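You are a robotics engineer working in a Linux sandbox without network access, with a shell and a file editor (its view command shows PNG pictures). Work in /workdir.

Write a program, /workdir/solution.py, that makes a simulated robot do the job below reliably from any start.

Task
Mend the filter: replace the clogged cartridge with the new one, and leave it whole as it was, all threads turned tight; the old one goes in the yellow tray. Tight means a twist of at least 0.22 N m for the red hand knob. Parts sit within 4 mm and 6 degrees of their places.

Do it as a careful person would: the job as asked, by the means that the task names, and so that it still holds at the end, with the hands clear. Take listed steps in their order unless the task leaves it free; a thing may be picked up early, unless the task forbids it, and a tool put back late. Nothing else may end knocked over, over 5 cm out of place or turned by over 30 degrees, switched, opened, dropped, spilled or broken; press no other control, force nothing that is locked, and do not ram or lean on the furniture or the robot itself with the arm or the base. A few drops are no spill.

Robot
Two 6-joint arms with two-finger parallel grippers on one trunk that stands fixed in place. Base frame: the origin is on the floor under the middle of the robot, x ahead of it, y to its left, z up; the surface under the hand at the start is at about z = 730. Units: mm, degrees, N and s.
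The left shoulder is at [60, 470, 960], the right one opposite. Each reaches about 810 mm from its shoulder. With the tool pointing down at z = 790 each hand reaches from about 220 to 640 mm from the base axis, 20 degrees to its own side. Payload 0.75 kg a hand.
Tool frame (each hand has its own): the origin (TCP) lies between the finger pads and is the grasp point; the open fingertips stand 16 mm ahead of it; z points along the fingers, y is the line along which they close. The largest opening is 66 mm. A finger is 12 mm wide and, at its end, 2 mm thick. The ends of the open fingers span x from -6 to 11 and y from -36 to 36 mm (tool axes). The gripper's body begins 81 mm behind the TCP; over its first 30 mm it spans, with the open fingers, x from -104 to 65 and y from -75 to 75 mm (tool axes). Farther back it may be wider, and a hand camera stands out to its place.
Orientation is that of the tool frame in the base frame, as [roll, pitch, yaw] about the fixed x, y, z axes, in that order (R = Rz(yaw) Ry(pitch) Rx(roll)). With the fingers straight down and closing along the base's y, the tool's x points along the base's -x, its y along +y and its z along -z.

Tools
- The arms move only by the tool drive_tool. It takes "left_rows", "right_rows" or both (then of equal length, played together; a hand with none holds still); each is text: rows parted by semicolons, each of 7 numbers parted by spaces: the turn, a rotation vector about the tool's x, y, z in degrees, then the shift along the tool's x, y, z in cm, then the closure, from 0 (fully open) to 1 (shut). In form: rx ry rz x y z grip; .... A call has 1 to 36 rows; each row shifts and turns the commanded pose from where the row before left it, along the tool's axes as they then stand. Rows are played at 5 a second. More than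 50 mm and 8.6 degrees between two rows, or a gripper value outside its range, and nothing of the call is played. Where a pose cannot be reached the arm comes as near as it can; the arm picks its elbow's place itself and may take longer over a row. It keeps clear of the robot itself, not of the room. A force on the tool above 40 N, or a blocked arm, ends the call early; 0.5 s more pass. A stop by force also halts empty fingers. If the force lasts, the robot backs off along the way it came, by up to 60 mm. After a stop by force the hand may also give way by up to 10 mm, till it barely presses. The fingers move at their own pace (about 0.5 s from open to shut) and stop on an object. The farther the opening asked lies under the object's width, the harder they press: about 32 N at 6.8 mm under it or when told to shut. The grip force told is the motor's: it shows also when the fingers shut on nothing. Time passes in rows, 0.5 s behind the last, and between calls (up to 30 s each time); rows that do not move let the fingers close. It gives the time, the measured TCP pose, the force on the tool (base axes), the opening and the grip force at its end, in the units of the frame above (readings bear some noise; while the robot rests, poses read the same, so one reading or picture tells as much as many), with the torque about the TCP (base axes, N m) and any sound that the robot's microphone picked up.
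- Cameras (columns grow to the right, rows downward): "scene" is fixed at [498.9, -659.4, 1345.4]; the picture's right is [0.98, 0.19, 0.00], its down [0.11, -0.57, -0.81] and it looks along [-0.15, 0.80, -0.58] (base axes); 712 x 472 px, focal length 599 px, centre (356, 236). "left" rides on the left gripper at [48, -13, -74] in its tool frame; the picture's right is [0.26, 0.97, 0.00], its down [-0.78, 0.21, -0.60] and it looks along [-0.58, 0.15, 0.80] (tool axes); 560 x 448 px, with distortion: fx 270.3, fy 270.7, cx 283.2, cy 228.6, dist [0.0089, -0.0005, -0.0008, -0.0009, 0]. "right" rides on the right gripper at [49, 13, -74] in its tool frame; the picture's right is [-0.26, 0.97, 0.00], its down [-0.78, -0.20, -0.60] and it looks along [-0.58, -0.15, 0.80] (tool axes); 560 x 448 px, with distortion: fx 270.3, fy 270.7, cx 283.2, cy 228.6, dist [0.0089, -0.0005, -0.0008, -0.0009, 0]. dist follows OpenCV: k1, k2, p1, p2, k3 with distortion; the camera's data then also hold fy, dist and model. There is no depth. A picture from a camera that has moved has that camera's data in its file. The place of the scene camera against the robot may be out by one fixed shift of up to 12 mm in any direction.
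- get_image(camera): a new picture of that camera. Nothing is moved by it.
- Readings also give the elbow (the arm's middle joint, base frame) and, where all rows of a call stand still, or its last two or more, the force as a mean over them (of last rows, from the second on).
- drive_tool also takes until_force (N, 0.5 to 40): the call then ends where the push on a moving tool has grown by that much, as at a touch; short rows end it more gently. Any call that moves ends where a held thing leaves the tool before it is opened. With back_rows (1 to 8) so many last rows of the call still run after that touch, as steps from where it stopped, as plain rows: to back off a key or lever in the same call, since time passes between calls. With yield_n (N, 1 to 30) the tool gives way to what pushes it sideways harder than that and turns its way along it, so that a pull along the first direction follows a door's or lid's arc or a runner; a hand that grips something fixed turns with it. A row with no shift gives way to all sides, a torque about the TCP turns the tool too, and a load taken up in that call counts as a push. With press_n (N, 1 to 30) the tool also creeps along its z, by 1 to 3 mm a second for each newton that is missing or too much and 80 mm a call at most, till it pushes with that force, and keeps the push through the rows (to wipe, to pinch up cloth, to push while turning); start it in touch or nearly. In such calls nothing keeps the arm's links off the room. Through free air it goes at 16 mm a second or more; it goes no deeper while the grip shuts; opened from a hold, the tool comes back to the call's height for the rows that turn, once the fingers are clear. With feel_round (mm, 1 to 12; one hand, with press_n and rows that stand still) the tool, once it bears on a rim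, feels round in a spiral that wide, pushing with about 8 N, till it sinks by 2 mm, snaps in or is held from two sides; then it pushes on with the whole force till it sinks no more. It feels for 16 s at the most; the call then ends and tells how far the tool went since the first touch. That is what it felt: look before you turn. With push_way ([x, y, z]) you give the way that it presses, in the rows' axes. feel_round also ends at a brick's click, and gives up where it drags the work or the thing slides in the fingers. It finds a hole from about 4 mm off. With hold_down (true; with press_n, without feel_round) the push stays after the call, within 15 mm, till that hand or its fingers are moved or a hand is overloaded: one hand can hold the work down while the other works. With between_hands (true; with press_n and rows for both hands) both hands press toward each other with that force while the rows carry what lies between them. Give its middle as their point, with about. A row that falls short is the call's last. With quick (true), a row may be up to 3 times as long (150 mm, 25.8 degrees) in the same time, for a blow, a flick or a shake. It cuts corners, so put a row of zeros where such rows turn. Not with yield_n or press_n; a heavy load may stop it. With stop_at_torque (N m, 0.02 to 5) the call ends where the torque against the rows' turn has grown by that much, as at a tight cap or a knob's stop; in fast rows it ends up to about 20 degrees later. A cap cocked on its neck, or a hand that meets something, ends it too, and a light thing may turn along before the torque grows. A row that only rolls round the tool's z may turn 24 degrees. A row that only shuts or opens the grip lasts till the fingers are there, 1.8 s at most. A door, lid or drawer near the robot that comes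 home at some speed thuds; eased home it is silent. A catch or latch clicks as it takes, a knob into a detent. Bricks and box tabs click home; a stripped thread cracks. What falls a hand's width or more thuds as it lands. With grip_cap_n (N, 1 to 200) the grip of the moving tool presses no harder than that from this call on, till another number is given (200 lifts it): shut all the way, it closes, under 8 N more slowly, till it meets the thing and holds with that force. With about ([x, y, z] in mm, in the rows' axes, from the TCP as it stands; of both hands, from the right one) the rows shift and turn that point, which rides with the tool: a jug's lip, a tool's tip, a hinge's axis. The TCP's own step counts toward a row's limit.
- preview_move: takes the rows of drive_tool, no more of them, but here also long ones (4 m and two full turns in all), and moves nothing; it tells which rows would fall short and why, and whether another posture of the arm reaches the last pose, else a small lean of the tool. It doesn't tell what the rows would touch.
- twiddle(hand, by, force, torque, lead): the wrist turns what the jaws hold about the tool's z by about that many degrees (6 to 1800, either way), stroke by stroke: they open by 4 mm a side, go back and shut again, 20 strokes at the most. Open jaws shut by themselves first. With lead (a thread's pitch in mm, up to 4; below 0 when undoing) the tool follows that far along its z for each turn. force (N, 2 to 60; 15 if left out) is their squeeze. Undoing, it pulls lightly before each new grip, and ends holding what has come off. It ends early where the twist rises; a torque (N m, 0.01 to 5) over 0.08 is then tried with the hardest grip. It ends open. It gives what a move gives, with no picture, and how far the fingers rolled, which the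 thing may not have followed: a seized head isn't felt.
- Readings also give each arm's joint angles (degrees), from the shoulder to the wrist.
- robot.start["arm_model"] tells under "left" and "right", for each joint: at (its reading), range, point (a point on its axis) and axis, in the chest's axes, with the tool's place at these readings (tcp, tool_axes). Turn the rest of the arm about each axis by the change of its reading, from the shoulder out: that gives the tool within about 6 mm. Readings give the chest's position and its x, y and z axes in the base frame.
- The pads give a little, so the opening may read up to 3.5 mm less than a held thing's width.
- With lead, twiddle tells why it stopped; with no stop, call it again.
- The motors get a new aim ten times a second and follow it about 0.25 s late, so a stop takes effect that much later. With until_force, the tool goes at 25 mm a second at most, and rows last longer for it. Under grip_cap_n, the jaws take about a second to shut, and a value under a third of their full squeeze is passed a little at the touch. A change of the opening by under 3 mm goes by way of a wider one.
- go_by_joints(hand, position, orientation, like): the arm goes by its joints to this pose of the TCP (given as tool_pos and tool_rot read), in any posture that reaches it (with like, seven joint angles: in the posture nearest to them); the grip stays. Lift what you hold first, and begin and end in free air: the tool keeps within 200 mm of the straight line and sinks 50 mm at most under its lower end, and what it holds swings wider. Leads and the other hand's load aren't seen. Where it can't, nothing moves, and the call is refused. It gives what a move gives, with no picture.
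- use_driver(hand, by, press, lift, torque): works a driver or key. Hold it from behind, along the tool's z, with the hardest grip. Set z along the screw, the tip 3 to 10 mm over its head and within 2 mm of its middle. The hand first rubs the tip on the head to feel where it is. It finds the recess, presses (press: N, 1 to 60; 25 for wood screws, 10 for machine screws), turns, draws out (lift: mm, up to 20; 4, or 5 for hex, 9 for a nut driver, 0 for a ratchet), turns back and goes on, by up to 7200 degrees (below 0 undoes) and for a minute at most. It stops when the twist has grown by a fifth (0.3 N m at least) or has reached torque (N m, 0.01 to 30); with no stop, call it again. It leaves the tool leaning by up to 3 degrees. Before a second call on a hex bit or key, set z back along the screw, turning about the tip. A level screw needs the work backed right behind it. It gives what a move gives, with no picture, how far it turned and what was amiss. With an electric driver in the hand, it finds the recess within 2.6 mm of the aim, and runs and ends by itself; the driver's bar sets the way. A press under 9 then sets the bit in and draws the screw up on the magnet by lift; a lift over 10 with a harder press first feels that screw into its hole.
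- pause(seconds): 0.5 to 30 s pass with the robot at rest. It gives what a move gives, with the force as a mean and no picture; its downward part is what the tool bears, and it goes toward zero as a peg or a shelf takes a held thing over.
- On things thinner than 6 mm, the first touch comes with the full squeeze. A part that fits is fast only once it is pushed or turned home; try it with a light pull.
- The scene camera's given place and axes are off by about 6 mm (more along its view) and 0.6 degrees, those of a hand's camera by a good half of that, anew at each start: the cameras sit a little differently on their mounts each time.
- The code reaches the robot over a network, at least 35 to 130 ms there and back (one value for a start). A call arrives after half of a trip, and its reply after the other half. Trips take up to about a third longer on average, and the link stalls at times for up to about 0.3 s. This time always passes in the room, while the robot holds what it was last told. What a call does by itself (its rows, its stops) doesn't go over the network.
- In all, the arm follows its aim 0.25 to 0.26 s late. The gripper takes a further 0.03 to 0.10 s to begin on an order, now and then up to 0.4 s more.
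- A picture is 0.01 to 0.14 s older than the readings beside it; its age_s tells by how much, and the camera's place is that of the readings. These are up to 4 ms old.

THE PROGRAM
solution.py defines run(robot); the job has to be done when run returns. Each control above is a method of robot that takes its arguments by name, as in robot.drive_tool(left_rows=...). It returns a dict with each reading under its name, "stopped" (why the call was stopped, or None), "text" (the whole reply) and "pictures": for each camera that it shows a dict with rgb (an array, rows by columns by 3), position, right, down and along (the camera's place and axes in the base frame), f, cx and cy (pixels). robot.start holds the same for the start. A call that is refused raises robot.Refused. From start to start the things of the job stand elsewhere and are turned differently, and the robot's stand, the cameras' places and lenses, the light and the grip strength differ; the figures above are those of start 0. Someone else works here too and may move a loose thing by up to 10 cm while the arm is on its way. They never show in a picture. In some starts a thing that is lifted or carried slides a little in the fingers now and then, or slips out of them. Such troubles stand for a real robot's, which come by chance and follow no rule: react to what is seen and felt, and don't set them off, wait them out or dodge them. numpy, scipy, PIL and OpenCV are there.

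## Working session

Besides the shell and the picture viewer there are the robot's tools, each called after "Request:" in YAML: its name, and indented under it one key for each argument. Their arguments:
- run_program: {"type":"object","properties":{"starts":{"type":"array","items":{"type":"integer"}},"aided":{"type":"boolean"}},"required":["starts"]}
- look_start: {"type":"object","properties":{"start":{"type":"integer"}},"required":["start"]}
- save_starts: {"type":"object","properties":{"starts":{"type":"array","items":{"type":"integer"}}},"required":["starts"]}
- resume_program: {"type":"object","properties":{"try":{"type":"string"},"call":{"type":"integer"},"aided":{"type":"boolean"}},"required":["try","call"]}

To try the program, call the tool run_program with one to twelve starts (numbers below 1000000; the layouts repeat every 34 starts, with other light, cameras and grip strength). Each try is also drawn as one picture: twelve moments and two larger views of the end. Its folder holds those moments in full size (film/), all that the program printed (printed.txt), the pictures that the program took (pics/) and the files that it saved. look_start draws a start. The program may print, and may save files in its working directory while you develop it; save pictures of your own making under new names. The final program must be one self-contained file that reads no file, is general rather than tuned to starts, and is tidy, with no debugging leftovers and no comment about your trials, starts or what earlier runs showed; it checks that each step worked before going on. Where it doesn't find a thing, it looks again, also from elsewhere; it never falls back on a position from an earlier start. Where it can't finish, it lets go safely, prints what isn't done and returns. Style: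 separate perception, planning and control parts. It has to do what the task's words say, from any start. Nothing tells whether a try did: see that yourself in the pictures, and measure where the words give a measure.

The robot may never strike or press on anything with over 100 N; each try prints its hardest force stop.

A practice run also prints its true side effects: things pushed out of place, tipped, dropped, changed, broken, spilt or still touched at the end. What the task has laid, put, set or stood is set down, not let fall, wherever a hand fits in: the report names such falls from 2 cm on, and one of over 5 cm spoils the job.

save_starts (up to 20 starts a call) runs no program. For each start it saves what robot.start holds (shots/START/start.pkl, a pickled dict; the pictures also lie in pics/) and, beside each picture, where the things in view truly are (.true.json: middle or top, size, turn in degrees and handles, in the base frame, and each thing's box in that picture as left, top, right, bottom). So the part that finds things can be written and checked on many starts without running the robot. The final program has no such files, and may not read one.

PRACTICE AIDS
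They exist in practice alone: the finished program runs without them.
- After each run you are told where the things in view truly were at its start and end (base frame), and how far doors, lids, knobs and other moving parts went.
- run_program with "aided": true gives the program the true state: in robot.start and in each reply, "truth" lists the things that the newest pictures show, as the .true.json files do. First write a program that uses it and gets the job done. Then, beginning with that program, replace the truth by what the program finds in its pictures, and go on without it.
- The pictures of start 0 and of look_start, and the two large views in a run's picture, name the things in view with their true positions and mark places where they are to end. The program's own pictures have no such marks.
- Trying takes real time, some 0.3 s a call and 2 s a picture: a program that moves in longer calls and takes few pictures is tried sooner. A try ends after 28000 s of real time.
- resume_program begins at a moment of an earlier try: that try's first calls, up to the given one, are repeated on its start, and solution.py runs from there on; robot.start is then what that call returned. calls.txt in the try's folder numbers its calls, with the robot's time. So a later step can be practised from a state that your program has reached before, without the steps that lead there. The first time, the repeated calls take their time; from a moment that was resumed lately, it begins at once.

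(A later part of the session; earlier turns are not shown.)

```bash
cd /workdir && cat src/g_job.py
```

```text
# ======================================================================================
# Control: the job
# ======================================================================================

STAND_EDGE = vec(185, 0, 860)           # the upper front edge of the robot's base plate, base frame
PARKING = vec(300, 420, 1030)           # of the left hand, base frame
THREAD_LENGTH, LEAD_IN = 8.0, 3.0
TIGHT, TIGHT_ENOUGH = 0.30, 0.25         # the twist aimed at, and the least that is accepted
STROKE_START, STROKE_END = 150.0, 165.0
RETRIES = 4
SEEK = [np.zeros(3)] * 2 + [level(angle) for angle in (0, 120, 240, 60, 180, 300)]


class Job:
    """The steps of the repair. The near arm works at the pot; the other one passes cartridges on."""

    def __init__(self, robot):
        self.robot, self.scene = robot, Scene()
        self.arms = [Arm(robot, side, self.scene) for side in ("left", "right")]
        self.near, self.parked = None, []
        self.handled = None                 # the part that was last reached for

    # ---- looking ---------------------------------------------------------------------

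    def find_kit(self):
        data = self.robot.start["pictures"]
        for shift in (vec(-30, 0, 30), vec(0, 40, 0), vec(0, -80, 0)):
            pictures = self.locate_hands(data)
            if all(picture.located for picture in pictures):
                break
            for arm in self.arms:
                arm.move(arm.pose.shifted(shift))
            data = {name: self.robot.get_image(camera=name)["pictures"][name] for name in ("left", "right", "scene")}
        else:
            raise Trouble("the kit's board is not to be seen")
        origin = self.arms[0].kit.p - np.mean([arm.error[3:] for arm in self.arms], axis=0) * (1, 1, 0)
        for arm in self.arms:
            arm.kit, arm.error = Pose(origin), arm.error + np.r_[0, 0, 0, origin - arm.kit.p]
        self.scene.stand = STAND_EDGE - origin
        self.near = min(self.arms, key=lambda arm: norm(to_shoulder(arm, self.scene.pot.p)) + 20 * (arm.side == "left"))
        self.scene.find_tray(pictures[0])
        if not self.scene.find(pictures[1], self.scene.new):
            self.search(self.scene.new)

    def locate_hands(self, data):
        pictures = [arm.camera.prepare(data[arm.side], arm.width) for arm in self.arms]
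        origin = locate_kit(pictures + [Picture(data["scene"])])
        for arm in self.arms:
            arm.place_kit(Pose(origin))
        return [arm.look(data[arm.side]) for arm in self.arms]

    def survey(self, y):
        """Pictures of the bench from above, first of the part around this y."""
        views = [(arm, arm.kit.inverse()(vec(330, sign * side_y, 1020)), heading)
                 for arm, sign in zip(self.arms, (1, -1)) for side_y, heading in ((120, 0), (220, 25), (300, -25))]
        for arm, place, heading in sorted(views, key=lambda view: abs(view[1][1] - y)):
            if not arm.part:
                self.use(arm)
                arm.travel(Pose(place, turn(heading * EZ) @ UPSIDE_DOWN))
                picture = arm.look()
                if picture.located:
                    yield picture

    def search(self, part):
        for picture in self.survey(part.pose.p[1] if part.pose else -200):
            if part.fitted:
                self.scene.find_pot(picture)
            if self.scene.find(picture, part):
                return
        raise Trouble(f"the {part.name} is not to be seen")

    # ---- handling --------------------------------------------------------------------

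    def park(self, arm):
        if arm not in self.parked:
            place = arm.kit.inverse()(PARKING * (1, 1 if arm.side == "left" else -1, 1))
            arm.travel(with_roll(arm, Pose(place, UPSIDE_DOWN), arm.joints[ROLL]))
            self.parked.append(arm)

    def use(self, arm):
        """Clears the bench for this arm."""
        self.park(self.arms[arm is self.arms[0]])
        self.parked = [other for other in self.parked if other is not arm]

    def pick(self, arm, part, plan):
        """Grips a part; tells whether it was still where the plan has it."""
        self.use(arm)
        self.handled = part
        arm.open()
        expected = part.pose
        arm.travel(raised(plan.pose, hover_height(part, part.upright)))
        if not self.scene.find(arm.look(), part):
            self.search(part)
            return False
        if norm(part.pose.p - expected.p) > 15 or angle_between(part.pose.axis, expected.axis) > 15:
            return False
        arm.move(aligned(plan.pose, plan.hold, grasp_place(self.scene, arm, part), part.step), 12)
        self.scene.find(arm.look(), part)
        self.close_on(arm, part, plan.hold)
        return True

    def close_on(self, arm, part, hold):
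        goal = aligned(arm.pose, hold, grasp_place(self.scene, arm, part), part.step)
        if norm(goal.p - arm.pose.p) > 12:
            raise Trouble(f"the fingers did not get round the {part.name}")
        arm.settle(goal, across=1.5 if part.fitted else 2)
        if not arm.grip(part):
            raise Trouble(f"the fingers missed the {part.name}")

    def hover(self, arm, place):
        """Brings the held part over a place; gives the picture from there."""
        plan = plan_reach(self.scene, arm, arm.part, place, arm.hold, hover_height(arm.part))
        if plan is None:
            raise Trouble(f"the place for the {arm.part.name} is out of reach")
        arm.travel(raised(plan.pose, hover_height(arm.part)))
        return arm.look()

    def set_down(self, arm, place):
        """Puts the part that hovers over a place down on it; gives the picture after letting go."""
        part = arm.part
        arm.move(aligned(arm.pose, arm.hold, place).shifted(-5 * EZ), 9, free=False)
        if arm.held_pose.p[2] > place.p[2] + 3:
            arm.lift(-min(arm.held_pose.p[2] - place.p[2] + 4, 10), free=False)
        if arm.held_pose.p[2] > place.p[2] + 10:
            raise Trouble(f"something is in the way of the {part.name}")
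        self.release(arm)
        part.pose = Pose((*part.pose.p[:2], place.p[2]), part.pose.R)
        picture = arm.look()
        if not self.scene.find(picture, part) or (place.axis[2] > 0.9 and not part.upright):
            raise Trouble(f"the {part.name} does not stand where it was put")
        return picture

    def stand_aside(self, arm, takers=(), spared=()):
        """Stands the held part on a free place, from which the takers can grasp it too."""
        part = arm.part
        users = [(arm, arm.hold)] + [(taker, hold_for(part, part.lean)) for taker in takers]
        place = free_spot(self.scene, part, users, spared)
        self.hover(arm, place)
        self.set_down(arm, place)

    def lay_aside(self, arm):
        """Lays the held part on its side so that it can be grasped from its top."""
        place = free_spot(self.scene, arm.part, [(arm, arm.hold), (arm, hold_for(arm.part, 55).shifted(8 * EZ))], tilt=90)
        self.hover(arm, place)
        self.set_down(arm, place)

    def release(self, arm):
        """Opens the fingers and lifts them off the part."""
        height = hover_height(arm.part) + 3 if arm.part else 40
        arm.open()
        arm.move(within_reach(arm, raised(arm.pose, height)))

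    def lift_off(self, arm):
        """Lifts the held part clear of what it stands on, or of the stud."""
        part, on_stud = arm.part, self.scene.over_stud(arm.held_pose)
        height = self.scene.on_stud(OVER_STUD).p[2] - arm.held_pose.p[2] if on_stud else 30
        goal = arm.pose.shifted(max(height, 0) * EZ)
        arm.move(goal, 14, free=not on_stud)
        if arm.pose.p[2] < goal.p[2] - 8:
            arm.move(goal.shifted(8 * EZ))
        if arm.pose.p[2] < goal.p[2] - 10:
            raise Trouble(f"the {part.name} does not come up")
        part.fitted = False

    def pass_on(self, part, taker):
        """Takes a loose part one step toward standing upright where the taker can grasp it."""
        arm = next((arm for arm in self.arms if arm.part is part), None)
        if arm is None:
            plans = {arm: plan_any_grasp(self.scene, arm, part) for arm in self.arms}
            if not any(plans.values()):
                raise Trouble(f"the {part.name} is out of reach")
            arm = min(filter(plans.get, self.arms), key=lambda arm: plans[arm].cost)
            if not self.pick(arm, part, plans[arm]):
                return
            self.lift_off(arm)
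        if can_stand(arm.hold):
            self.stand_aside(arm, [taker])
        else:
            self.lay_aside(arm)

    def fetch(self, part, arm):
        """Ends with the part lifted in this arm's fingers, held so that it can be fitted."""
        for _ in range(8):
            if arm.part is part and angle_between(arm.hold.axis, hold_for(part, part.lean).axis) < 12:
                return
            plan = None if any(other.part is part for other in self.arms) else plan_grasp(self.scene, arm, part)
            if plan is None and part.fitted:
                raise Trouble(f"the {part.name} is out of reach")
            if plan is None:
                self.pass_on(part, arm)
            elif self.pick(arm, part, plan):
                if part.fitted and part is self.scene.knob:
                    self.unscrew(arm)
                self.lift_off(arm)
        raise Trouble(f"the {part.name} could not be picked up")

    # ---- the stud --------------------------------------------------------------------

    def bring_over_stud(self, arm):
        part, scene = arm.part, self.scene
        over = slanted(scene, arm, part, scene.on_stud(OVER_STUD), part.bore)
        plan = plan_reach(scene, arm, part, Pose(scene.on_stud(part.seat).p, over.R), arm.hold, OVER_STUD - part.seat)
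        if plan is None:
            raise Trouble("the stud is out of reach")
        pose = with_roll(arm, plan.pose, STROKE_END) if part is scene.knob else plan.pose
        arm.travel(aligned(pose, arm.hold, over))
        arm.look()

    def thread_on(self, arm, offset, across):
        """Lowers the held part on the stud's tip, aiming off by `offset`; gives how far it has sunk over it."""
        part, scene = arm.part, self.scene
        entry = (STUD_TOP - part.bore) * EZ

        def ready(stud):
            place = slanted(scene, arm, part, stud.shifted(entry + offset), part.bore)
            return arm.above(aligned(arm.pose, arm.hold, place), 5)

        if abs(arm.held_pose.p[2] - BOARD_Z - entry[2] - 5) > 3:
            arm.move(ready(scene.on_stud(0)), 12)
        arm.settle(ready(scene.find_stud(arm.look())), arm.hold(part.bore * EZ), across)
        arm.lift(BOARD_Z + entry[2] - 8 - arm.held_pose.p[2], free=False)
        return BOARD_Z + entry[2] - arm.held_pose.p[2]

    def draw_off(self, arm):
        """Lifts the held part just over the stud's tip."""
        arm.lift(BOARD_Z + STUD_TOP - arm.part.bore + 5 - arm.held_pose.p[2])

    def fit(self, part):
        """Puts the cartridge or the hood over the stud and down on its seat."""
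        arm, scene = self.near, self.scene
        if part.fitted and abs(scene.rise(part)) < 3:
            return
        self.fetch(part, arm)
        self.bring_over_stud(arm)
        for offset in SEEK:
            if self.thread_on(arm, 3 * offset, 1.2) > 3.5:
                break
            self.draw_off(arm)
        else:
            raise Trouble(f"the {part.name} does not go over the stud")
        for lean in (0, 2, -2):
            seat = scene.on_stud(part.seat - 4)
            arm.move(aligned(arm.pose, arm.hold, Pose(seat.p, turn(lean * arm.pose.R[:, 1]))), 10, free=False)
            if scene.rise(part, arm.held_pose) < 4:
                break
            arm.lift(10)
            arm.look()
        else:
            raise Trouble(f"the {part.name} does not go down on its seat")
        part.fitted = True
        self.release(arm)
        picture = arm.look()
        if not scene.find(picture, part) or not part.fitted or abs(scene.rise(part)) > 3:
            raise Trouble(f"the {part.name} does not sit right")
        scene.find_stud(picture)

    # ---- the knob's thread -----------------------------------------------------------

    def regrip(self, arm, roll):
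        """Lets go of the knob on its stud, turns the hand to about this roll and grips again.

        Gives the twist that the empty hand reads after that turn: the friction of its joint.
        """
        knob = self.scene.knob
        hold = hold_for(knob, 0)
        arm.open(52)
        arm.roll_to(arm.solve(aligned(with_roll(arm, arm.pose, roll), hold, knob.pose, knob.step))[0][ROLL])
        friction = arm.twist
        if not self.scene.find(arm.look(), knob) or not knob.fitted:
            raise Trouble("the knob is not to be seen on its stud")
        self.close_on(arm, knob, hold)
        return friction

    def comes_free(self, arm):
        """Pulls lightly at the knob."""
        before = arm.pose.p[2]
        arm.lift(5, free=False)
        if arm.pose.p[2] - before > 2.5:
            return True
        arm.ease_off()
        return False

    def unscrew(self, arm):
        for _ in range(14):
            if arm.joints[ROLL] > 0:
                self.regrip(arm, -STROKE_START)
            rise = self.scene.rise(self.scene.knob)
            arm.roll_to(STROKE_END)
            if rise > THREAD_LENGTH / 2 and self.comes_free(arm):
                return
        raise Trouble("the knob does not come off")

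    def start_thread(self, arm):
        """Sets the held knob on the stud and gives it its first turn."""
        self.bring_over_stud(arm)
        least = 0
        for offset in SEEK:
            sunk = self.thread_on(arm, 1.8 * offset, 0.7)
            least = min(least, sunk)
            if least + 1.3 < sunk < LEAD_IN + 2.5:
                arm.roll_to(-STROKE_END)
                if not self.comes_free(arm):
                    arm.part.fitted = True
                    return
            self.draw_off(arm)
            arm.roll_to(STROKE_END)
        self.lift_off(arm)
        self.stand_aside(arm)
        raise Trouble("the knob does not take the thread")

    def tighten(self, arm, friction):
        """Turns the seated knob on in small steps; tells whether it has become tight."""
        twists = [0.0]
        while len(twists) < 25 and arm.aim[ROLL] > 2 - FULL_ROLL:
            arm.roll_to(arm.aim[ROLL] - 2)
            twists.append(arm.twist - friction)
            if np.mean(twists[-2:]) > TIGHT or (len(twists) > 4 and max(twists) < 0.12):
                break
        arm.ease_off()
        means = np.convolve(twists, np.full(3, 1 / 3))
        return np.mean(twists[-2:]) > TIGHT or (len(twists) == 25 and means.max() > TIGHT_ENOUGH)

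    def run_down(self, arm):
        """Turns the knob down its thread, stroke by stroke, and then tight."""
        frictions, rises = [], []
        for _ in range(16):
            frictions.append(-self.regrip(arm, STROKE_START))
            rises.append(self.scene.rise(self.scene.knob))
            if len(rises) > 3 and rises[-1] > max(3, rises[-4] - 1):
                self.unscrew(arm)
                self.lift_off(arm)
                raise Trouble("the knob does not run down its thread")
            free = arm.roll_to(-STROKE_END, 23 if rises[-1] > 2.3 else 5, stop_at_torque=0.1)
            if not free and rises[-1] < 3 and self.tighten(arm, np.clip(np.mean(frictions), 0, 0.15)):
                return
        raise Trouble("the knob does not get tight")

    # ---- the steps -------------------------------------------------------------------

    def stand_up_new(self):
        """Stands a toppled new cartridge up while the mat is still clear, if it can be reached now."""
        new = self.scene.new
        for _ in range(5):
            if any(arm.part is new or (not new.upright and plan_any_grasp(self.scene, arm, new)) for arm in self.arms):
                self.pass_on(new, self.near)

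    def spare_places(self, part):
        """The places that have to stay free when this part is put aside."""
        scene, spared = self.scene, []
        if part is not scene.old and (self.near is not self.arms[0] or not plan_grasp(scene, self.near, scene.new)):
            users = [(arm, hold_for(scene.old, scene.old.lean)) for arm in self.arms]
            spared.append((scene.old, free_spot(scene, scene.old, users)))
        if part is scene.knob:
            spared.append((scene.hood, free_spot(scene, scene.hood, [(self.near, hold_for(scene.hood, scene.hood.lean))], spared)))
        return spared

    def take_off(self, part, takers=()):
        if part.fitted or self.near.part is part:
            self.fetch(part, self.near)
            self.stand_aside(self.near, takers, self.spare_places(part))

    def discard_old(self):
        old, scene, left = self.scene.old, self.scene, self.arms[0]
        if self.near is not left:
            self.take_off(old, [left])
        if left.part is old or not in_tray(old.middle, scene.tray, 15):
            self.fetch(old, left)
            for _ in range(3):
                place = Pose((*scene.tray.p[:2], TRAY_FLOOR))
                scene.find_tray(self.hover(left, place))
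                if in_tray(place.p, scene.tray, old.radius + 15):
                    break
            scene.find_tray(self.set_down(left, place))
        if not in_tray(old.middle, scene.tray, 15):
            raise Trouble("the old cartridge is not in the tray")

    def screw_on_knob(self):
        arm, scene, knob = self.near, self.scene, self.scene.knob
        if knob.fitted:
            plan = plan_grasp(scene, arm, knob)
            if plan is None or not self.pick(arm, knob, plan):
                raise Trouble("the knob could not be gripped")
            if self.comes_free(arm):
                self.lift_off(arm)
        if not knob.fitted:
            self.fetch(knob, arm)
            self.start_thread(arm)
        self.run_down(arm)
        self.release(arm)
        if not scene.find(arm.look(), knob) or not knob.fitted or scene.rise(knob) > 3:
            raise Trouble("the knob does not sit on the hood")

    def clear_hands(self):
        for arm in sorted(self.arms, key=lambda arm: arm is not self.near):
            self.park(arm)

    def steps(self):
        scene = self.scene
        return [
            ("find the kit", self.find_kit),
            ("stand up the new cartridge", self.stand_up_new),
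            ("take off the knob", lambda: self.take_off(scene.knob)),
            ("take off the hood", lambda: self.take_off(scene.hood)),
            ("put the old cartridge in the tray", self.discard_old),
            ("fit the new cartridge", lambda: self.fit(scene.new)),
            ("fit the hood", lambda: self.fit(scene.hood)),
            ("screw on the knob", self.screw_on_knob),
            ("clear the hands", self.clear_hands),
        ]

    # ---- when a step fails -----------------------------------------------------------

    def come_clear(self):
        """Ends all pushing, and lifts the hands, with any loose part in them, clear of the things."""
        for arm in self.arms:
            if arm not in self.parked:
                arm.ease_off()
                if arm.part and not arm.part.fitted:
                    self.lift_off(arm)
                else:
                    self.release(arm)

    def recover(self):
        """Gets ready to try a step again."""
        if self.near is None:
            return
        self.come_clear()
        part = self.handled
        for arm in self.arms:
            if arm not in self.parked:
                picture = arm.look()
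                self.scene.find_pot(picture)
                if part and (arm.part is part or self.scene.find(picture, part)):
                    part = None
        if part:
            self.search(part)

    def give_up(self):
        """Stands down what is held and clears the hands, as far as that works."""
        actions = [self.come_clear]
        actions += [lambda arm=arm: arm.part and self.stand_aside(arm) for arm in self.arms]
        actions += [lambda arm=arm: arm.part and self.lower_and_let_go(arm) for arm in self.arms]
        for action in [*actions, self.clear_hands] if self.near else []:
            attempt(self.robot, "letting go", action)

    def lower_and_let_go(self, arm):
        """Lowers the held part on whatever is under it and lets go."""
        arm.move(arm.pose.shifted((BENCH_Z - arm.held_pose.p[2]) * EZ), 5, until_force=12)
        self.release(arm)


def attempt(robot, name, *actions):
    """Does the actions one after another; tells whether they all worked."""
    try:
        for action in actions:
            action()
    except (Trouble, robot.Refused) as trouble:
        print(f"{name}: {trouble}")
        return False
    return True


def run(robot):
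    job = Job(robot)
    steps = job.steps()
    for index, (name, step) in enumerate(steps):
        if not (attempt(robot, name, step) or any(attempt(robot, name, job.recover, step) for _ in range(RETRIES))):
            job.give_up()
            print("Not done:", "; ".join(name for name, _ in steps[index:]))
            return
    print("The filter is mended and the old cartridge is in the tray.")
```

```bash
cd /workdir && cat src/b_vision.py src/c_models.py
```

```text
# ======================================================================================
# Perception: pictures, model edges and fitting
# ======================================================================================

COLOURS = {
    "board": (122, 141, 127), "wood": (195, 176, 138), "wall": (186, 187, 173),
    "label": (225, 230, 225), "pot": (62, 80, 125), "tray": (225, 220, 65),
    "knob": (195, 60, 55), "cap": (65, 130, 195), "black": (40, 40, 38),
    "neck": (62, 60, 58), "brass": (200, 160, 50), "steel": (170, 170, 165),
}


def tone(rgb):
    """Colour as (damped brightness, redness, blueness), little changed by the light."""
    log = np.log(np.asarray(rgb, np.float32) + 10)
    return np.stack([0.35 * log[..., 1], log[..., 0] - log[..., 1], log[..., 2] - log[..., 1]], -1)


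TONES = {name: tone(rgb) for name, rgb in COLOURS.items()}
TONES[None] = np.full(3, np.nan, np.float32)


def sample(image, pixels):
    pixels = pixels.astype(np.float32)
    return cv2.remap(image, pixels[..., 0], pixels[..., 1], cv2.INTER_LINEAR, borderMode=cv2.BORDER_REPLICATE)


class Picture:
    """One picture with its lens; `camera` is the camera's pose as far as it is known."""

    def __init__(self, data, gain=1.0):
        self.rgb = np.asarray(data["rgb"], np.float32) * np.float32(gain)
        self.size = vec(*self.rgb.shape[1::-1])
        self.focal = vec(data["f"], data.get("fy", data["f"]))
        self.centre = vec(data["cx"], data["cy"]) - 0.5
        self.dist = np.array(data.get("dist", np.zeros(5)), float)
        axes = np.column_stack([data["right"], data["down"], data["along"]])
        self.told = Pose(data["position"], Rotation.from_matrix(axes).as_matrix())
        self.camera = self.told
        self.tones = tone(cv2.GaussianBlur(self.rgb, (0, 0), 1.0))
        self.covered = np.zeros(self.rgb.shape[:2], np.uint8)

    def pixels(self, seen):
        """Where points that are given in the camera's frame show."""
        depth = np.maximum(seen[..., 2], 1e-3)
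        x, y = seen[..., 0] / depth, seen[..., 1] / depth
        k1, k2, p1, p2 = self.dist[:4]
        r2 = np.minimum(x * x + y * y, 6)
        radial = 1 + r2 * (k1 + k2 * r2)
        bent = np.stack([x * radial + 2 * p1 * x * y + p2 * (r2 + 2 * x * x),
                         y * radial + 2 * p2 * x * y + p1 * (r2 + 2 * y * y)], -1)
        return bent * self.focal + self.centre

    def project(self, points):
        return self.pixels(self.camera.inverse()(points))

    def shows(self, pixels, margin=3):
        inside = ((pixels > margin) & (pixels < self.size - 1 - margin)).all(-1)
        index = np.where(inside[..., None], pixels, 0).round().astype(int)
        return inside & (self.covered[index[..., 1], index[..., 0]] == 0)

    def hull(self, seen):
        """The outline of a body, given by points in the camera's frame."""
        return cv2.convexHull(np.clip(self.pixels(seen), -3000, 3000).astype(np.int32))

    def cover(self, seen, rim=4):
        """Leaves out the part of the picture that this body hides."""
        hull = self.hull(seen)
        cv2.fillConvexPoly(self.covered, hull, 1)
        cv2.polylines(self.covered, [hull], True, 1, 2 * rim)

    def rays(self, pixels):
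        K = np.array([[self.focal[0], 0, self.centre[0]], [0, self.focal[1], self.centre[1]], [0, 0, 1]])
        flat = cv2.undistortPoints(np.asarray(pixels, float).reshape(-1, 1, 2), K, self.dist)[:, 0]
        return np.column_stack([flat, np.ones(len(flat))]) @ self.camera.R.T

    def on_level(self, pixels, z):
        """The points at height z that show at these pixels."""
        rays = self.rays(pixels)
        return self.camera.p + rays * ((z - self.camera.p[2]) / np.minimum(rays[:, 2:], -1e-3))


class Edges:
    """Points on a model's edges: tangent, the way to the inner side, and both sides' tones."""

    def __init__(self, points=(), tangents=EX, inward=EY, inner=None, outer=None):
        self.points = np.asarray(points, float).reshape(-1, 3)
        parts = [TONES[t] if t is None or isinstance(t, str) else t for t in (inner, outer)]
        self.tangents, self.inward, self.inner, self.outer = (
            np.broadcast_to(part, self.points.shape) for part in (tangents, inward, *parts))

    def _parts(self):
        return self.points, self.tangents, self.inward, self.inner, self.outer

    def __len__(self):
        return len(self.points)

    def __getitem__(self, chosen):
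        return Edges(*(part[chosen] for part in self._parts()))

    def __add__(self, other):
        return Edges(*(np.vstack(pair) for pair in zip(self._parts(), other._parts())))

    def placed(self, pose):
        return Edges(pose(self.points), self.tangents @ pose.R.T, self.inward @ pose.R.T, self.inner, self.outer)


def line_edge(a, b, inward, inner, outer, count):
    a, b = np.asarray(a, float), np.asarray(b, float)
    share = (np.arange(count)[:, None] + 0.5) / count
    return Edges(a + share * (b - a), unit(b - a), np.asarray(inward, float), inner, outer)


def behind_cylinder(points, eye, foot, radius, height):
    """Which points an upright cylinder hides from the eye."""
    way = eye - points
    rise = np.where(abs(way[:, 2]) < 1e-6, 1e-6, way[:, 2])
    span = np.sort(np.clip([(foot[2] + h - points[:, 2]) / rise for h in (0, height)], 0, 1), axis=0)
    offset = points[:, :2] - foot[:2]
    nearest = np.clip(-(offset * way[:, :2]).sum(1) / ((way[:, :2] ** 2).sum(1) + 1e-9), *span)
    return (norm(offset + nearest[:, None] * way[:, :2]) < radius) & (span[1] > span[0])


def edge_frames(picture, edges, to_camera):
    """Each edge point's pixel, its outward normal and tangent there, and whether it is in view."""
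    seen = to_camera(edges.points)
    at = picture.pixels(seen)
    along = unit(picture.pixels(to_camera(edges.points + 0.3 * edges.tangents)) - at)
    normal = np.column_stack([-along[:, 1], along[:, 0]])
    inward = picture.pixels(to_camera(edges.points + 0.3 * edges.inward)) - at
    normal *= np.where((normal * inward).sum(1) > 0, -1, 1)[:, None]
    return at, normal, along, (seen[:, 2] > 15) & picture.shows(at)


def edge_score(a, b, inner, outer):
    """How well tones a and b fit the two sides of an edge; an unknown outer side is any other tone."""
    least = np.where(np.isnan(outer[..., 0]), 0.26, 0.12)
    outer = np.where(np.isnan(outer), b, outer)
    step = inner - outer
    size = np.maximum(norm(step), least)
    strength = ((a - b) * step).sum(-1) / size ** 2
    astray = norm(a - b - strength[..., None] * step) / size
    misfit = np.maximum(norm(a - inner), norm(b - outer)) / (0.17 + 0.25 * size)
    return np.clip(strength, 0, 1.2) * np.exp(-0.5 * ((astray / 0.6) ** 2 + misfit ** 2))


def find_edges(picture, at, normal, along, inner, outer, reach):
    """Searches along each normal; gives the edge's offset in pixels and how well it fits."""
    gap = 4
    steps = np.arange(-reach - 3, reach + 3.01, 0.5)
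    line = at[:, None] + steps[:, None] * normal[:, None]
    profile = sum(sample(picture.rgb, line + k * along[:, None]) for k in (-1.2, 0, 1.2)) / 3
    tones = tone(profile)
    score = edge_score(tones[:, :-2 * gap], tones[:, 2 * gap:], inner[:, None], outer[:, None])
    best = (score * np.exp(-0.5 * (steps[gap:-gap] / (1.5 * reach)) ** 2)).argmax(1)
    rows = np.arange(len(at))
    contrast = profile[rows, best] - profile[rows, best + 2 * gap]
    slope = -gaussian_filter1d((profile * contrast[:, None]).sum(2), 1.6, axis=1, order=1, mode="nearest")
    near = abs(np.arange(len(steps)) - (best + gap)[:, None]) <= gap
    peak = np.clip(np.where(near, slope, -np.inf).argmax(1), 1, len(steps) - 2)
    before, top, after = (slope[rows, peak + k] for k in (-1, 0, 1))
    fine = np.clip(0.5 * (before - after) / np.minimum(before - 2 * top + after, -1e-9), -1, 1)
    return steps[peak] + 0.5 * fine, score[rows, best] * (top >= before) * (top >= after)


class Estimate:
    """A pose with the covariance of its turn and shift."""

    def __init__(self, pose, covariance):
        self.pose, self.covariance = pose, covariance


class Match:
    """How many of a model's edge points were looked for in a picture, and how many agree."""

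    def __init__(self, count, tried):
        self.count, self.tried, self.share = count, tried, count / max(tried, 1)


def spread(*deviations):
    return np.diag(np.square(np.array(deviations, float)))


SEARCH_STAGES = ((18, 6), (12, 4), (8, 2), (5, 1), (3, 0.6), (2, 0.4))     # reach and tolerance in pixels


GLARE = 0.15        # the weight of an outline that is found too far in, where glare hides a glossy part's rim

Pairs = namedtuple("Pairs", "points found normals glossy tried")


def fit_poses(picture, priors, views, reach=12):
    """Refines several estimates together by one picture; gives them and a Match for each view.

    A view is (model, place): model(eye) gives the edges that show from a point in the model's
    frame, and place(*poses) maps that frame into the camera's.
    """
    prior = block_diag(*(np.linalg.inv(estimate.covariance) for estimate in priors))
    twist = np.zeros(len(prior))

    def poses(guess):
        return [estimate.pose.nudged(part) for estimate, part in zip(priors, guess.reshape(-1, 6))]

    def misses(guess):
        moved = poses(guess)
        return [((picture.pixels(place(*moved)(pair.points)) - pair.found) * pair.normals).sum(1)
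                for (_, place), pair in zip(views, pairs)]

    for search, tolerance in (stage for stage in SEARCH_STAGES if stage[0] <= reach):
        pairs = [pair_edges(picture, model, place(*poses(twist)), search) for model, place in views]
        miss = np.concatenate(misses(twist))
        J = np.column_stack([(np.concatenate(misses(twist + 1e-3 * e)) - miss) / 1e-3 for e in np.eye(len(twist))])
        glossy = np.concatenate([pair.glossy for pair in pairs])
        for _ in range(4):
            weight = np.where(glossy & (miss > 0.3), GLARE, 1) / (1 + (miss / tolerance) ** 2)
            information = J.T @ (weight[:, None] * J) + prior
            step = -np.linalg.solve(information, J.T @ (weight * miss) + prior @ twist)
            twist, miss = twist + step, miss + J @ step
    covariance = np.linalg.inv(information)
    estimates = [Estimate(pose, covariance[6 * k:6 * k + 6, 6 * k:6 * k + 6]) for k, pose in enumerate(poses(twist))]
    matches = []
    for miss, (_, place), pair in zip(misses(twist), views, pairs):
        tolerance = np.maximum(0.8, 0.5 * picture.focal[0] / place(*poses(twist))(pair.points)[:, 2])
        matches.append(Match(int((abs(miss - 0.5 * tolerance * pair.glossy) < tolerance).sum()), pair.tried))
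    return estimates, matches


def pair_edges(picture, model, to_camera, reach):
    """A model's points, the pixels where their edges were found, the normals there, and how many were sought."""
    edges = model(to_camera.inverse().p)
    at, normal, along, shown = edge_frames(picture, edges, to_camera)
    edges, at, normal, along = edges[shown], at[shown], normal[shown], along[shown]
    if not len(edges):
        return Pairs(edges.points, at, normal, np.zeros(0, bool), 0)
    offset, score = find_edges(picture, at, normal, along, edges.inner, edges.outer, reach)
    good = score > 0.2
    glossy = (edges.inner == TONES["knob"]).all(1)
    return Pairs(edges.points[good], (at + offset[:, None] * normal)[good], normal[good], glossy[good], len(edges))


def rate_guesses(picture, model, places, gap=4):
    """How well a model's edges agree with the picture at each of many similar places in the camera's frame."""
    middle = places[len(places) // 2]
    edges = model(middle.inverse().p)
    if not len(edges):
        return np.zeros(len(places))
    normal = edge_frames(picture, edges, middle)[1]
    seen = np.array([place(edges.points) for place in places])
    at = picture.pixels(seen)
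    score = edge_score(sample(picture.tones, at - gap * normal), sample(picture.tones, at + gap * normal),
                       edges.inner, edges.outer)
    return (score * (seen[..., 2] > 15) * picture.shows(at)).sum(1)


def fit_pose(picture, model, place, covariance, guesses, reach=8, gap=4):
    """Takes the best of the guesses at one pose and refines it; gives an Estimate and a Match."""
    best = rate_guesses(picture, model, [place(guess) for guess in guesses], gap).argmax() if len(guesses) > 1 else 0
    estimates, matches = fit_poses(picture, [Estimate(guesses[best], covariance)], [(model, place)], reach)
    return estimates[0], matches[0]


def grid(*spans):
    """All combinations of offsets; each span is (largest offset, step). The middle row is zero."""
    axes = [np.arange(-(reach // step), reach // step + 1) * step for reach, step in spans]
    return np.stack(np.meshgrid(*axes, indexing="ij"), -1).reshape(-1, len(spans))


# ======================================================================================
# Perception: what the things look like
# ======================================================================================

BENCH_Z, BOARD_Z = 730.0, 742.0
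BENCH_EDGE_X, BENCH_END, WALL_X = -209.0, 445.0, 225.3
BOARD = (-124.0, 104.0, 314.0)          # the green mat: near x, far x, half length
LABEL = (-121.5, -107.0, 75.0)          # the white label, likewise
PLATE = (55.0, 60.0, 10.0)              # the pot's foot plate: half widths, height
FULL_OPENING = 66.0

# dent: the depth between five lobes. bevel: by how much a smaller top face is narrower and higher.
Drum = namedtuple("Drum", "radius low high colour dent bevel", defaults=(0.0, None))


def drum_rings(drum, count=60):
    """Points round each of a drum's rims, the lowest rim first."""
    angle = np.linspace(0, 2 * np.pi, count, endpoint=False)
    radius = drum.radius - drum.dent * (1 - np.cos(5 * angle)) / 2
    ring = radius[:, None] * np.column_stack([np.cos(angle), np.sin(angle), 0 * angle])
    rings = [ring + drum.low * EZ, ring + drum.high * EZ]
    if drum.bevel:
        rings.append(ring * (1 - drum.bevel[0] / drum.radius) + (drum.high + drum.bevel[1]) * EZ)
    return rings


def drum_edges(drum, eye):
    """A drum's outline as seen from the eye."""
    rings = drum_rings(drum)
    tangents = unit(np.roll(rings[0], -1, 0) - np.roll(rings[0], 1, 0))
    outward = np.cross(tangents, EZ)
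    slopes = [outward, *(unit(upper - lower) for lower, upper in zip(rings, rings[1:])), -outward]
    edges = Edges()
    for ring, below, above in zip(rings, slopes, slopes[1:]):
        below_shows, above_shows = ((np.cross(tangents, slope) * (eye - ring)).sum(1) > 0 for slope in (below, above))
        rim = Edges(ring, tangents, np.where(above_shows[:, None], above, -below), drum.colour, None)
        edges += rim[below_shows != above_shows]
    if not drum.dent and drum.high - drum.low > 8 and norm(eye[:2]) > drum.radius:
        for side in (-1, 1):
            out = level(bearing(eye) + side * np.degrees(np.arccos(drum.radius / norm(eye[:2]))))
            foot = drum.radius * out
            edges += line_edge(foot + (drum.low + 1) * EZ, foot + (drum.high - 1) * EZ, -out, drum.colour, None, 6)
    return edges


def stack_edges(drums, eye):
    """The outlines of a stack of drums, without what the drums hide of each other."""
    edges = Edges()
    for drum in drums:
        if drum.colour:
            own = drum_edges(drum, eye)
            for other in drums:
                if other is not drum:
                    own = own[~behind_cylinder(own.points, eye, other.low * EZ, other.radius, other.high - other.low)]
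            edges += own
    return edges


def board_edges(eye):
    """The edges of the fixed things: the mat, its label and the foot of the wall."""
    near, far, end = BOARD
    z = BOARD_Z
    edges = line_edge((far, -end, z), (far, end, z), -EX, "board", "wood", 90)
    edges += line_edge((WALL_X, -450, BENCH_Z), (WALL_X, 450, BENCH_Z), -EX, "wood", "wall", 70)
    edges += line_edge((BENCH_EDGE_X, -400, BENCH_Z), (BENCH_EDGE_X, 400, BENCH_Z), EX, "wood", None, 60)
    for x, inward in zip(LABEL[:2], (EX, -EX)):
        edges += line_edge((x, -LABEL[2], z), (x, LABEL[2], z), inward, "label", "board", 25)
    for side in (-1, 1):
        edges += line_edge((near, side * 85, z), (near, side * end, z), EX, "board", "wood", 35)
        edges += line_edge((near, side * end, z), (far, side * end, z), -side * EY, "board", "wood", 40)
        y = side * LABEL[2]
        edges += line_edge((LABEL[0] + 2, y, z), (LABEL[1] - 2, y, z), -side * EY, "label", "board", 6)
    return edges[~behind_cylinder(edges.points, eye, vec(0, 0, 750), 51, 108)]


def pot_edges(eye):
    """The edges of the pot's foot plate, in the pot's frame."""
    edges = Edges()
    for side in (-1, 1):
        for out, across, reach, half in ((side * EX, EY, *PLATE[:2]), (side * EY, EX, *PLATE[1::-1])):
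            middle = out * reach + EZ * (2 if eye @ out > reach else PLATE[2])
            edges += line_edge(middle - (half - 4) * across, middle + (half - 4) * across, -out, "pot", "board", 26)
    return edges[~behind_cylinder(edges.points, eye, 8 * EZ, 51, 108)]


def finger_corners(side, opening, back):
    """Where a finger's two long outline edges are, this far back from its tip, in the tool frame."""
    y, z = opening / 2, 14.95 - back
    return (vec(-0.74 - 0.350 * back, side * (y - 0.08 + 0.095 * back), z),
            vec(8.83 + 0.211 * back, side * (y + 2.47 + 0.402 * back), z))


def finger_edges(eye):
    """The outline of the open fingers in the hand's camera."""
    edges = Edges()
    for side in (-1, 1):
        far, near = zip(*(finger_corners(side, FULL_OPENING, back) for back in (3, 30, 50)))
        edges += line_edge((0.3, side * 33, 14.95), (7.8, side * 33, 14.95), -EZ, "black", None, 10)
        edges += line_edge(far[0], far[2], EX, "black", None, 22)
        edges += line_edge(near[0], near[1], -EX, "black", None, 20)
    return edges
```

```bash
cd /workdir && cat src/d_scene.py
```

```text
# ======================================================================================
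# Perception: where the things are
# ======================================================================================

STUD_TOP, NIPPLE_Z = 142.0, 33.0        # above the pot's foot
POT_BODY = (50.0, 63.0)                 # radius, height
NIPPLE_END = 69.0                       # from the pot's axis, along y
TRAY = (85.0, 60.0, 30.0)               # half widths, height
TRAY_Y, TRAY_FLOOR = 245.0, 746.0


class Trouble(Exception):
    """A step did not work."""


class Part:
    """A round part. Its frame has the origin in the middle of its foot and z along its axis.

    bulk: cylinders on its foot that hold it, each as radius and height, the widest first.
    seat: the foot's height above the pot's foot when it is fitted. bore: the height at which
    it meets the stud's tip. grip: the height of the grasp point. lean: how the fingers lean on
    it. rests: the ways in which it can lie, each as its tilt and the height of its origin.
    """

    def __init__(self, name, drums, bulk, seat=0, bore=0, grip=0, lean=0, rests=(), reversible=False):
        self.name, self.drums, self.rests, self.reversible = name, drums, rests, reversible
        self.seat, self.bore, self.grip, self.lean = seat, bore, grip, lean
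        self.bulk, self.radius, self.height = bulk, bulk[0][0], bulk[-1][1]
        self.head = drums[-1]
        self.pose = None
        self.fitted = False

    def edges(self, eye):
        return stack_edges(self.drums, eye)

    def hull(self):
        return np.vstack([ring for drum in self.drums for ring in drum_rings(drum, 20)])

    @property
    def upright(self):
        return angle_between(self.pose.axis, EZ) < 15

    @property
    def middle(self):
        return self.pose(self.height / 2 * EZ)

    @property
    def step(self):
        """The turn from one even grasp on its lobes to the next, or 0 where any grasp will do."""
        return 36 if self.head.dent and self.upright else 0

    def end_for_end(self, pose):
        return pose @ Pose(self.height * EZ, UPSIDE_DOWN)


def make_cartridge(name):
    drums = [Drum(27, 0, 4.5, "cap"), Drum(25, 4.5, 80.5, None), Drum(27, 80.5, 85, "cap")]
    return Part(name, drums, [(27, 85)], seat=20, grip=71, lean=-12, rests=[(0, 0), (90, 26.5)], reversible=True)


def make_hood():
    drums = [Drum(20, 57.7, 77, "neck")]
    return Part("hood", drums, [(49, 40), (40, 52), (30, 57), (20, 77)], seat=54, bore=57, grip=76, lean=-12, rests=[(0, 0), (90, 48)])


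def make_knob():
    drums = [Drum(8, 0.3, 9, "brass"), Drum(20.1, 10, 21, "knob", 3.25, (3, 3))]
    return Part("knob", drums, [(20, 24)], seat=131, grip=20, rests=[(0, 0), (45, 5.7), (90, 16.5), (180, 24)])


def stud_edges(eye):
    """The outline of the stud's tip against the hood's neck, in the hood's frame."""
    edges = drum_edges(Drum(4, 78, 87, "steel", 0, (1, 1)), eye)
    return Edges(edges.points, edges.tangents, edges.inward, "steel", "neck")[edges.points[:, 2] > 78.5]


def likeness(tones, colour, tolerance=0.2):
    return np.exp(-0.5 * (norm(tones - TONES[colour]) / tolerance) ** 2)


def on_board(points, margin=0.0):
    x, y = points[..., 0], points[..., 1]
    return (x > BOARD[0] + margin) & (x < BOARD[1] - margin) & (abs(y) < BOARD[2] - margin)


def in_tray(points, tray, margin=0.0):
    return (abs(tray.inverse()(points)[..., :2]) < np.array(TRAY[:2]) - margin).all(-1)


def locate_kit(pictures):
    """The kit's origin in the base frame, roughly: where the colours of mat, bench and tray fit best."""
    names = ("board", "wood", "tray", "wall")
    points = np.column_stack([grid((200, 25), (400, 25)), np.full(17 * 33, BOARD_Z)])
    points = points[(norm(points[:, :2]) > 100) & (points[:, 0] > -180)]
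    expected = np.where(in_tray(points, Pose(TRAY_Y * EY)), 2, np.where(on_board(points), 0, 1))
    points = np.vstack([points, [(WALL_X, y, BENCH_Z + 40) for y in range(-400, 401, 25)]])
    expected = np.r_[expected, np.full(33, 3)]
    origins = np.column_stack([grid((200, 10), (350, 10)) + (450, 0), np.zeros(41 * 71)])
    total = np.zeros(len(origins))
    for picture in pictures:
        alike = np.array([likeness(picture.tones, name) for name in names])
        kinds = np.where(alike.max(0) > 0.3, alike.argmax(0), -1)
        at = picture.project(origins[:, None] + points)
        shown = picture.shows(at)
        index = np.where(shown[..., None], at, 0).astype(int)
        kind = kinds[index[..., 1], index[..., 0]]
        total += (np.where(kind == expected, np.where(expected == 1, 0.5, 1), -1) * (kind >= 0) * shown).sum(1)
    return origins[total.argmax()]


class Scene:
    """What is known of the things on the bench, in the kit frame."""

    def __init__(self):
        self.pot = Pose(BOARD_Z * EZ)
        self.tray = Pose(vec(0, TRAY_Y, BOARD_Z))
        self.stud_play = np.zeros(3)        # from the fitted hood's axis to the stud's
        self.stand = None                   # the upper front edge of the robot's own base plate
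        self.old, self.new = make_cartridge("old cartridge"), make_cartridge("new cartridge")
        self.hood, self.knob = make_hood(), make_knob()
        self.parts = [self.old, self.new, self.hood, self.knob]
        for part in (self.old, self.hood, self.knob):
            part.pose, part.fitted = self.on_stud(part.seat), True

    def on_stud(self, height):
        return Pose(self.pot.p + height * EZ)

    def over_stud(self, pose):
        return norm((pose.p - self.pot.p)[:2]) < 20

    def rise(self, part, pose=None):
        """How far a part on the stud is above its seat."""
        return (pose or part.pose).p[2] - self.pot.p[2] - part.seat

    def move_pot(self, pose):
        for part in self.parts:
            if part.fitted:
                part.pose = part.pose.shifted(pose.p - self.pot.p)
        self.pot = pose

    def floor(self, points):
        """The height of what a thing stands on there."""
        return np.where(in_tray(points, self.tray), TRAY_FLOOR, np.where(on_board(points), BOARD_Z, BENCH_Z))

    def track(self, picture, part, pose):
        """Looks for a resting part close to this pose; gives its pose and the Match."""
        upright = angle_between(pose.axis, EZ) < 15
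        spins = range(-36, 36, 12) if part.head.dent else [0]
        if upright:
            pose = Pose(pose.p, turn_onto(pose.axis, EZ) @ pose.R)

        def model(eye):
            edges = part.edges(eye)
            return edges[~behind_cylinder(pose(edges.points), picture.camera.p, self.pot.p, *POT_BODY)]

        covariance = spread(0.2, 0.2, 10, 6, 6, 3 if part.fitted else 1) if upright else spread(6, 6, 10, 6, 6, 4)
        guesses = [pose.spun(spin).shifted((*step, 0)) for spin in spins for step in grid((6, 2), (6, 2))]
        estimate, match = fit_pose(picture, model, picture.camera.inverse().__matmul__, covariance, guesses, 8, 3)
        return estimate.pose, match

    def blob_poses(self, picture, part):
        """Poses in which the part could rest so that its head shows as one of the picture's coloured patches."""
        mask = ((likeness(picture.tones, part.head.colour, 0.24) > 0.5) & (picture.covered == 0)).astype(np.uint8)
        for other in self.parts:
            if other is not part and other.pose is not None and other.head.colour == part.head.colour:
                cv2.fillConvexPoly(mask, picture.hull((picture.camera.inverse() @ other.pose)(other.hull())), 0)
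        mask = cv2.morphologyEx(mask, cv2.MORPH_OPEN, np.ones((3, 3), np.uint8))
        _, _, stats, centres = cv2.connectedComponentsWithStats(mask)
        largest = [k for k in np.argsort(-stats[:, 4])[:7] if k and stats[k, 4] > 50]
        head = (part.head.low + part.head.high) / 2 * EZ
        to_camera = picture.camera.inverse()
        for centre, (tilt, height) in ((centres[k], rest) for k in largest for rest in part.rests):
            groups = []
            for heading in range(0, 360, 15) if tilt % 180 else [0]:
                R = turn(heading * EZ) @ turn(tilt * EY)
                rise = height + (R @ head)[2]
                floor = self.floor(picture.on_level([centre], BOARD_Z + rise)[0])
                spot = picture.on_level([centre], floor + rise)[0]
                if BENCH_EDGE_X < spot[0] < WALL_X and abs(spot[1]) < 480 and norm(spot[:2] - self.pot.p[:2]) > 50:
                    groups.append([Pose(spot - R @ head + (*step, 0), R) for step in grid((12, 4), (12, 4))])
            rates = [rate_guesses(picture, part.edges, [to_camera @ pose for pose in group], 3) for group in groups]
            for k in np.argsort([-rate.max() for rate in rates])[:2]:
                yield groups[k][rates[k].argmax()]

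    def find(self, picture, part):
        """Looks for a part where it was, then anywhere in the picture; notes its pose and tells whether it was found.

        Of a toppled part with two like ends, the foot is taken to be the end nearer to where it fell from.
        """
        guesses = [part.pose] if part.pose else []
        if part.fitted or (part.pose and self.over_stud(part.pose)):
            guesses.append(self.on_stud(part.seat))
        for guess in guesses:
            pose, match = self.track(picture, part, guess)
            if match.count >= 22 and match.share > 0.6:
                part.pose, part.fitted = pose, self.over_stud(pose)
                return True
        others = [other.middle for other in self.parts if other is not part and other.pose]
        found = [self.track(picture, part, guess) for guess in self.blob_poses(picture, part)]
        found = [(match.count * match.share, pose) for pose, match in found if match.count >= 30 and match.share > 0.6
                 and all(norm(pose(part.height / 2 * EZ) - other) > 35 for other in others)]
        if not found:
            return False
        before = part.pose
        part.pose, part.fitted = max(found, key=lambda entry: entry[0])[1], False
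        if part.reversible and not part.upright:
            top = before.axis if before and abs(before.axis[2]) < 0.5 else part.middle - (before or self.pot).p
            if top[:2] @ part.pose.axis[:2] < 0:
                part.pose = part.end_for_end(part.pose)
        return True

    def find_stud(self, picture):
        """Where the stud's foot seems to be from this camera: by the fitted hood if it shows, else by the pot."""
        if self.hood.fitted:
            neck, match = self.track(picture, self.hood, self.hood.pose)
            if match.count >= 22 and match.share > 0.7:
                place = picture.camera.inverse().__matmul__
                stud, match = fit_pose(picture, stud_edges, place, spread(.01, .01, .01, 1, 1, .1), [neck], 3)
                if match.count >= 25 and norm(stud.pose.p - neck.p) < 1.5:
                    self.stud_play = stud.pose.p - neck.p
                return Pose((*(neck.p + self.stud_play)[:2], BOARD_Z))
        return self.on_stud(0)

    def find_pot(self, picture):
        """Looks for the pot's plate near its last place, then farther off; tells whether it was found."""
        place = picture.camera.inverse().__matmul__
        for reach, step, yaws in ((12, 2, (6, 3)), (108, 6, (30, 6))):
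            guesses = [self.pot.spun(yaw).shifted((x, y, 0)) for x, y, yaw in grid((reach, step), (reach, step), yaws)]
            pot, match = fit_pose(picture, pot_edges, place, spread(.01, .01, 5, 6, 6, .01), guesses, 8)
            if match.count >= 25 and match.share > 0.6:
                self.move_pot(pot.pose)
                return True
        return False

    def find_tray(self, picture):
        """Lays the tray's outline over the yellow in the picture; tells whether enough of it shows."""
        cell = 6
        spots = np.column_stack([grid((240, cell), (300, cell)) + (0, 200), np.full(81 * 101, BOARD_Z + TRAY[2] / 2)])
        seen = picture.camera.inverse()(spots).reshape(81, 101, 3)
        at = picture.pixels(seen)
        yellow = likeness(sample(picture.tones, at), "tray", 0.3) > 0.4
        votes = (np.where(yellow, 1, -1) * picture.shows(at) * (seen[..., 2] > 15)).astype(np.float32).ravel()
        present = votes[in_tray(spots, self.tray)].sum()
        best = present + 0.15 * abs(present), self.tray
        window = np.column_stack([grid((108, cell), (108, cell)), np.zeros(37 * 37)])
        for yaw in range(-90, 90, 6):
            outline = in_tray(window, Pose().spun(yaw)).reshape(37, 37).astype(np.float32)
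            score = cv2.filter2D(votes.reshape(81, 101), -1, outline, borderType=cv2.BORDER_CONSTANT).ravel()
            if score.max() > best[0]:
                best = score.max(), Pose((*spots[score.argmax(), :2], BOARD_Z)).spun(yaw)
        shows = best[0] * cell ** 2 > 0.4 * 4 * TRAY[0] * TRAY[1]
        if shows:
            self.tray = best[1]
        return shows


class HandCamera:
    """A hand's camera: measures how it sits on the hand, where the hand is and how a part sits in the fingers."""

    def __init__(self, mount):
        self.told_mount = self.mount = mount
        self.finger_count = 0
        self.gain = np.ones(3)

    def prepare(self, data, opening):
        """The picture with its colours evened out and the fingers left out."""
        picture = Picture(data, self.gain)
        if opening > FULL_OPENING - 0.5 and self.finger_count < 100:
            guesses = [self.told_mount.shifted(step) for step in grid((8, 2), (6, 2), (8, 2))]
            estimate, match = fit_pose(picture, finger_edges, Pose.inverse, spread(.25, .25, .25, 5, 5, 5), guesses, 18, 5)
            if match.count > max(self.finger_count, 60):
                self.mount, self.finger_count = estimate.pose, match.count
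        for side in (-1, 1):
            corners = [*finger_corners(side, opening, 0), *finger_corners(side, opening, 62), finger_corners(side, opening, 78)[0]]
            picture.cover(self.mount.inverse()(corners))
        return picture

    def measure_hold(self, picture, part, hold):
        """The held part's pose in the tool frame, or None; leaves the part out of the picture."""
        pivot = Pose(hold.inverse().p * EZ)
        to_camera, grasp = self.mount.inverse(), hold @ pivot
        covariance = spread(1, 3, 10, 3, 1.5, 3)

        def place(pose):
            return to_camera @ pose @ pivot.inverse()

        spins = range(-36, 36, 12) if part.head.dent else [0]
        for guesses in ([grasp], [grasp.spun(spin).nudged(vec(0, tilt, 0, x, 0, z))
                                  for spin in spins for tilt, x, z in grid((20, 5), (8, 2), (12, 3))]):
            estimate, match = fit_pose(picture, part.edges, place, covariance, guesses, 12, 5)
            if match.count >= 20 and match.share > 0.6:
                picture.cover(place(estimate.pose)(part.hull()))
                return estimate.pose @ pivot.inverse()
        picture.cover(place(grasp)(part.hull()))
        return None

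    def locate(self, picture, tool, pot):
        """Refines the estimates of the tool and the pot; gives them and the Matches of board and pot."""
        def to_camera(pose, *_):
            return (pose @ self.mount).inverse()

        def all_edges(eye):
            return board_edges(eye) + pot_edges(pot.pose.inverse()(eye)).placed(pot.pose)

        doubt = np.sqrt(np.diag(tool.covariance)[:3].max() + np.diag(tool.covariance)[3:].max() / 25)
        if doubt > 0.8:
            axes, span = (tool.pose @ self.mount).R, min(3 * doubt, 12)
            guesses = [tool.pose.nudged(np.r_[axes @ step, 0, 0, 0]) for step in grid((span, 1), (span, 1), (min(span, 6), 2))]
            tool = Estimate(guesses[rate_guesses(picture, all_edges, [to_camera(g) for g in guesses]).argmax()], tool.covariance)
        views = [(board_edges, to_camera), (pot_edges, lambda hand, pose: to_camera(hand) @ pose)]
        return fit_poses(picture, [tool, pot], views, 18 if doubt > 3 else 12 if doubt > 0.8 else 8)

    def balance(self, picture):
        """Sets the colour gain by the green mat."""
        at = picture.project(np.column_stack([grid((90, 15), (300, 20)), np.full(13 * 31, BOARD_Z)]))
        at = at[picture.shows(at)][None]
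        if at.size:
            colours = sample(picture.rgb, at)[0][likeness(sample(picture.tones, at)[0], "board") > 0.4]
            if len(colours) > 40:
                self.gain = self.gain * (np.array(COLOURS["board"]) / np.median(colours, axis=0)) ** 0.7
```

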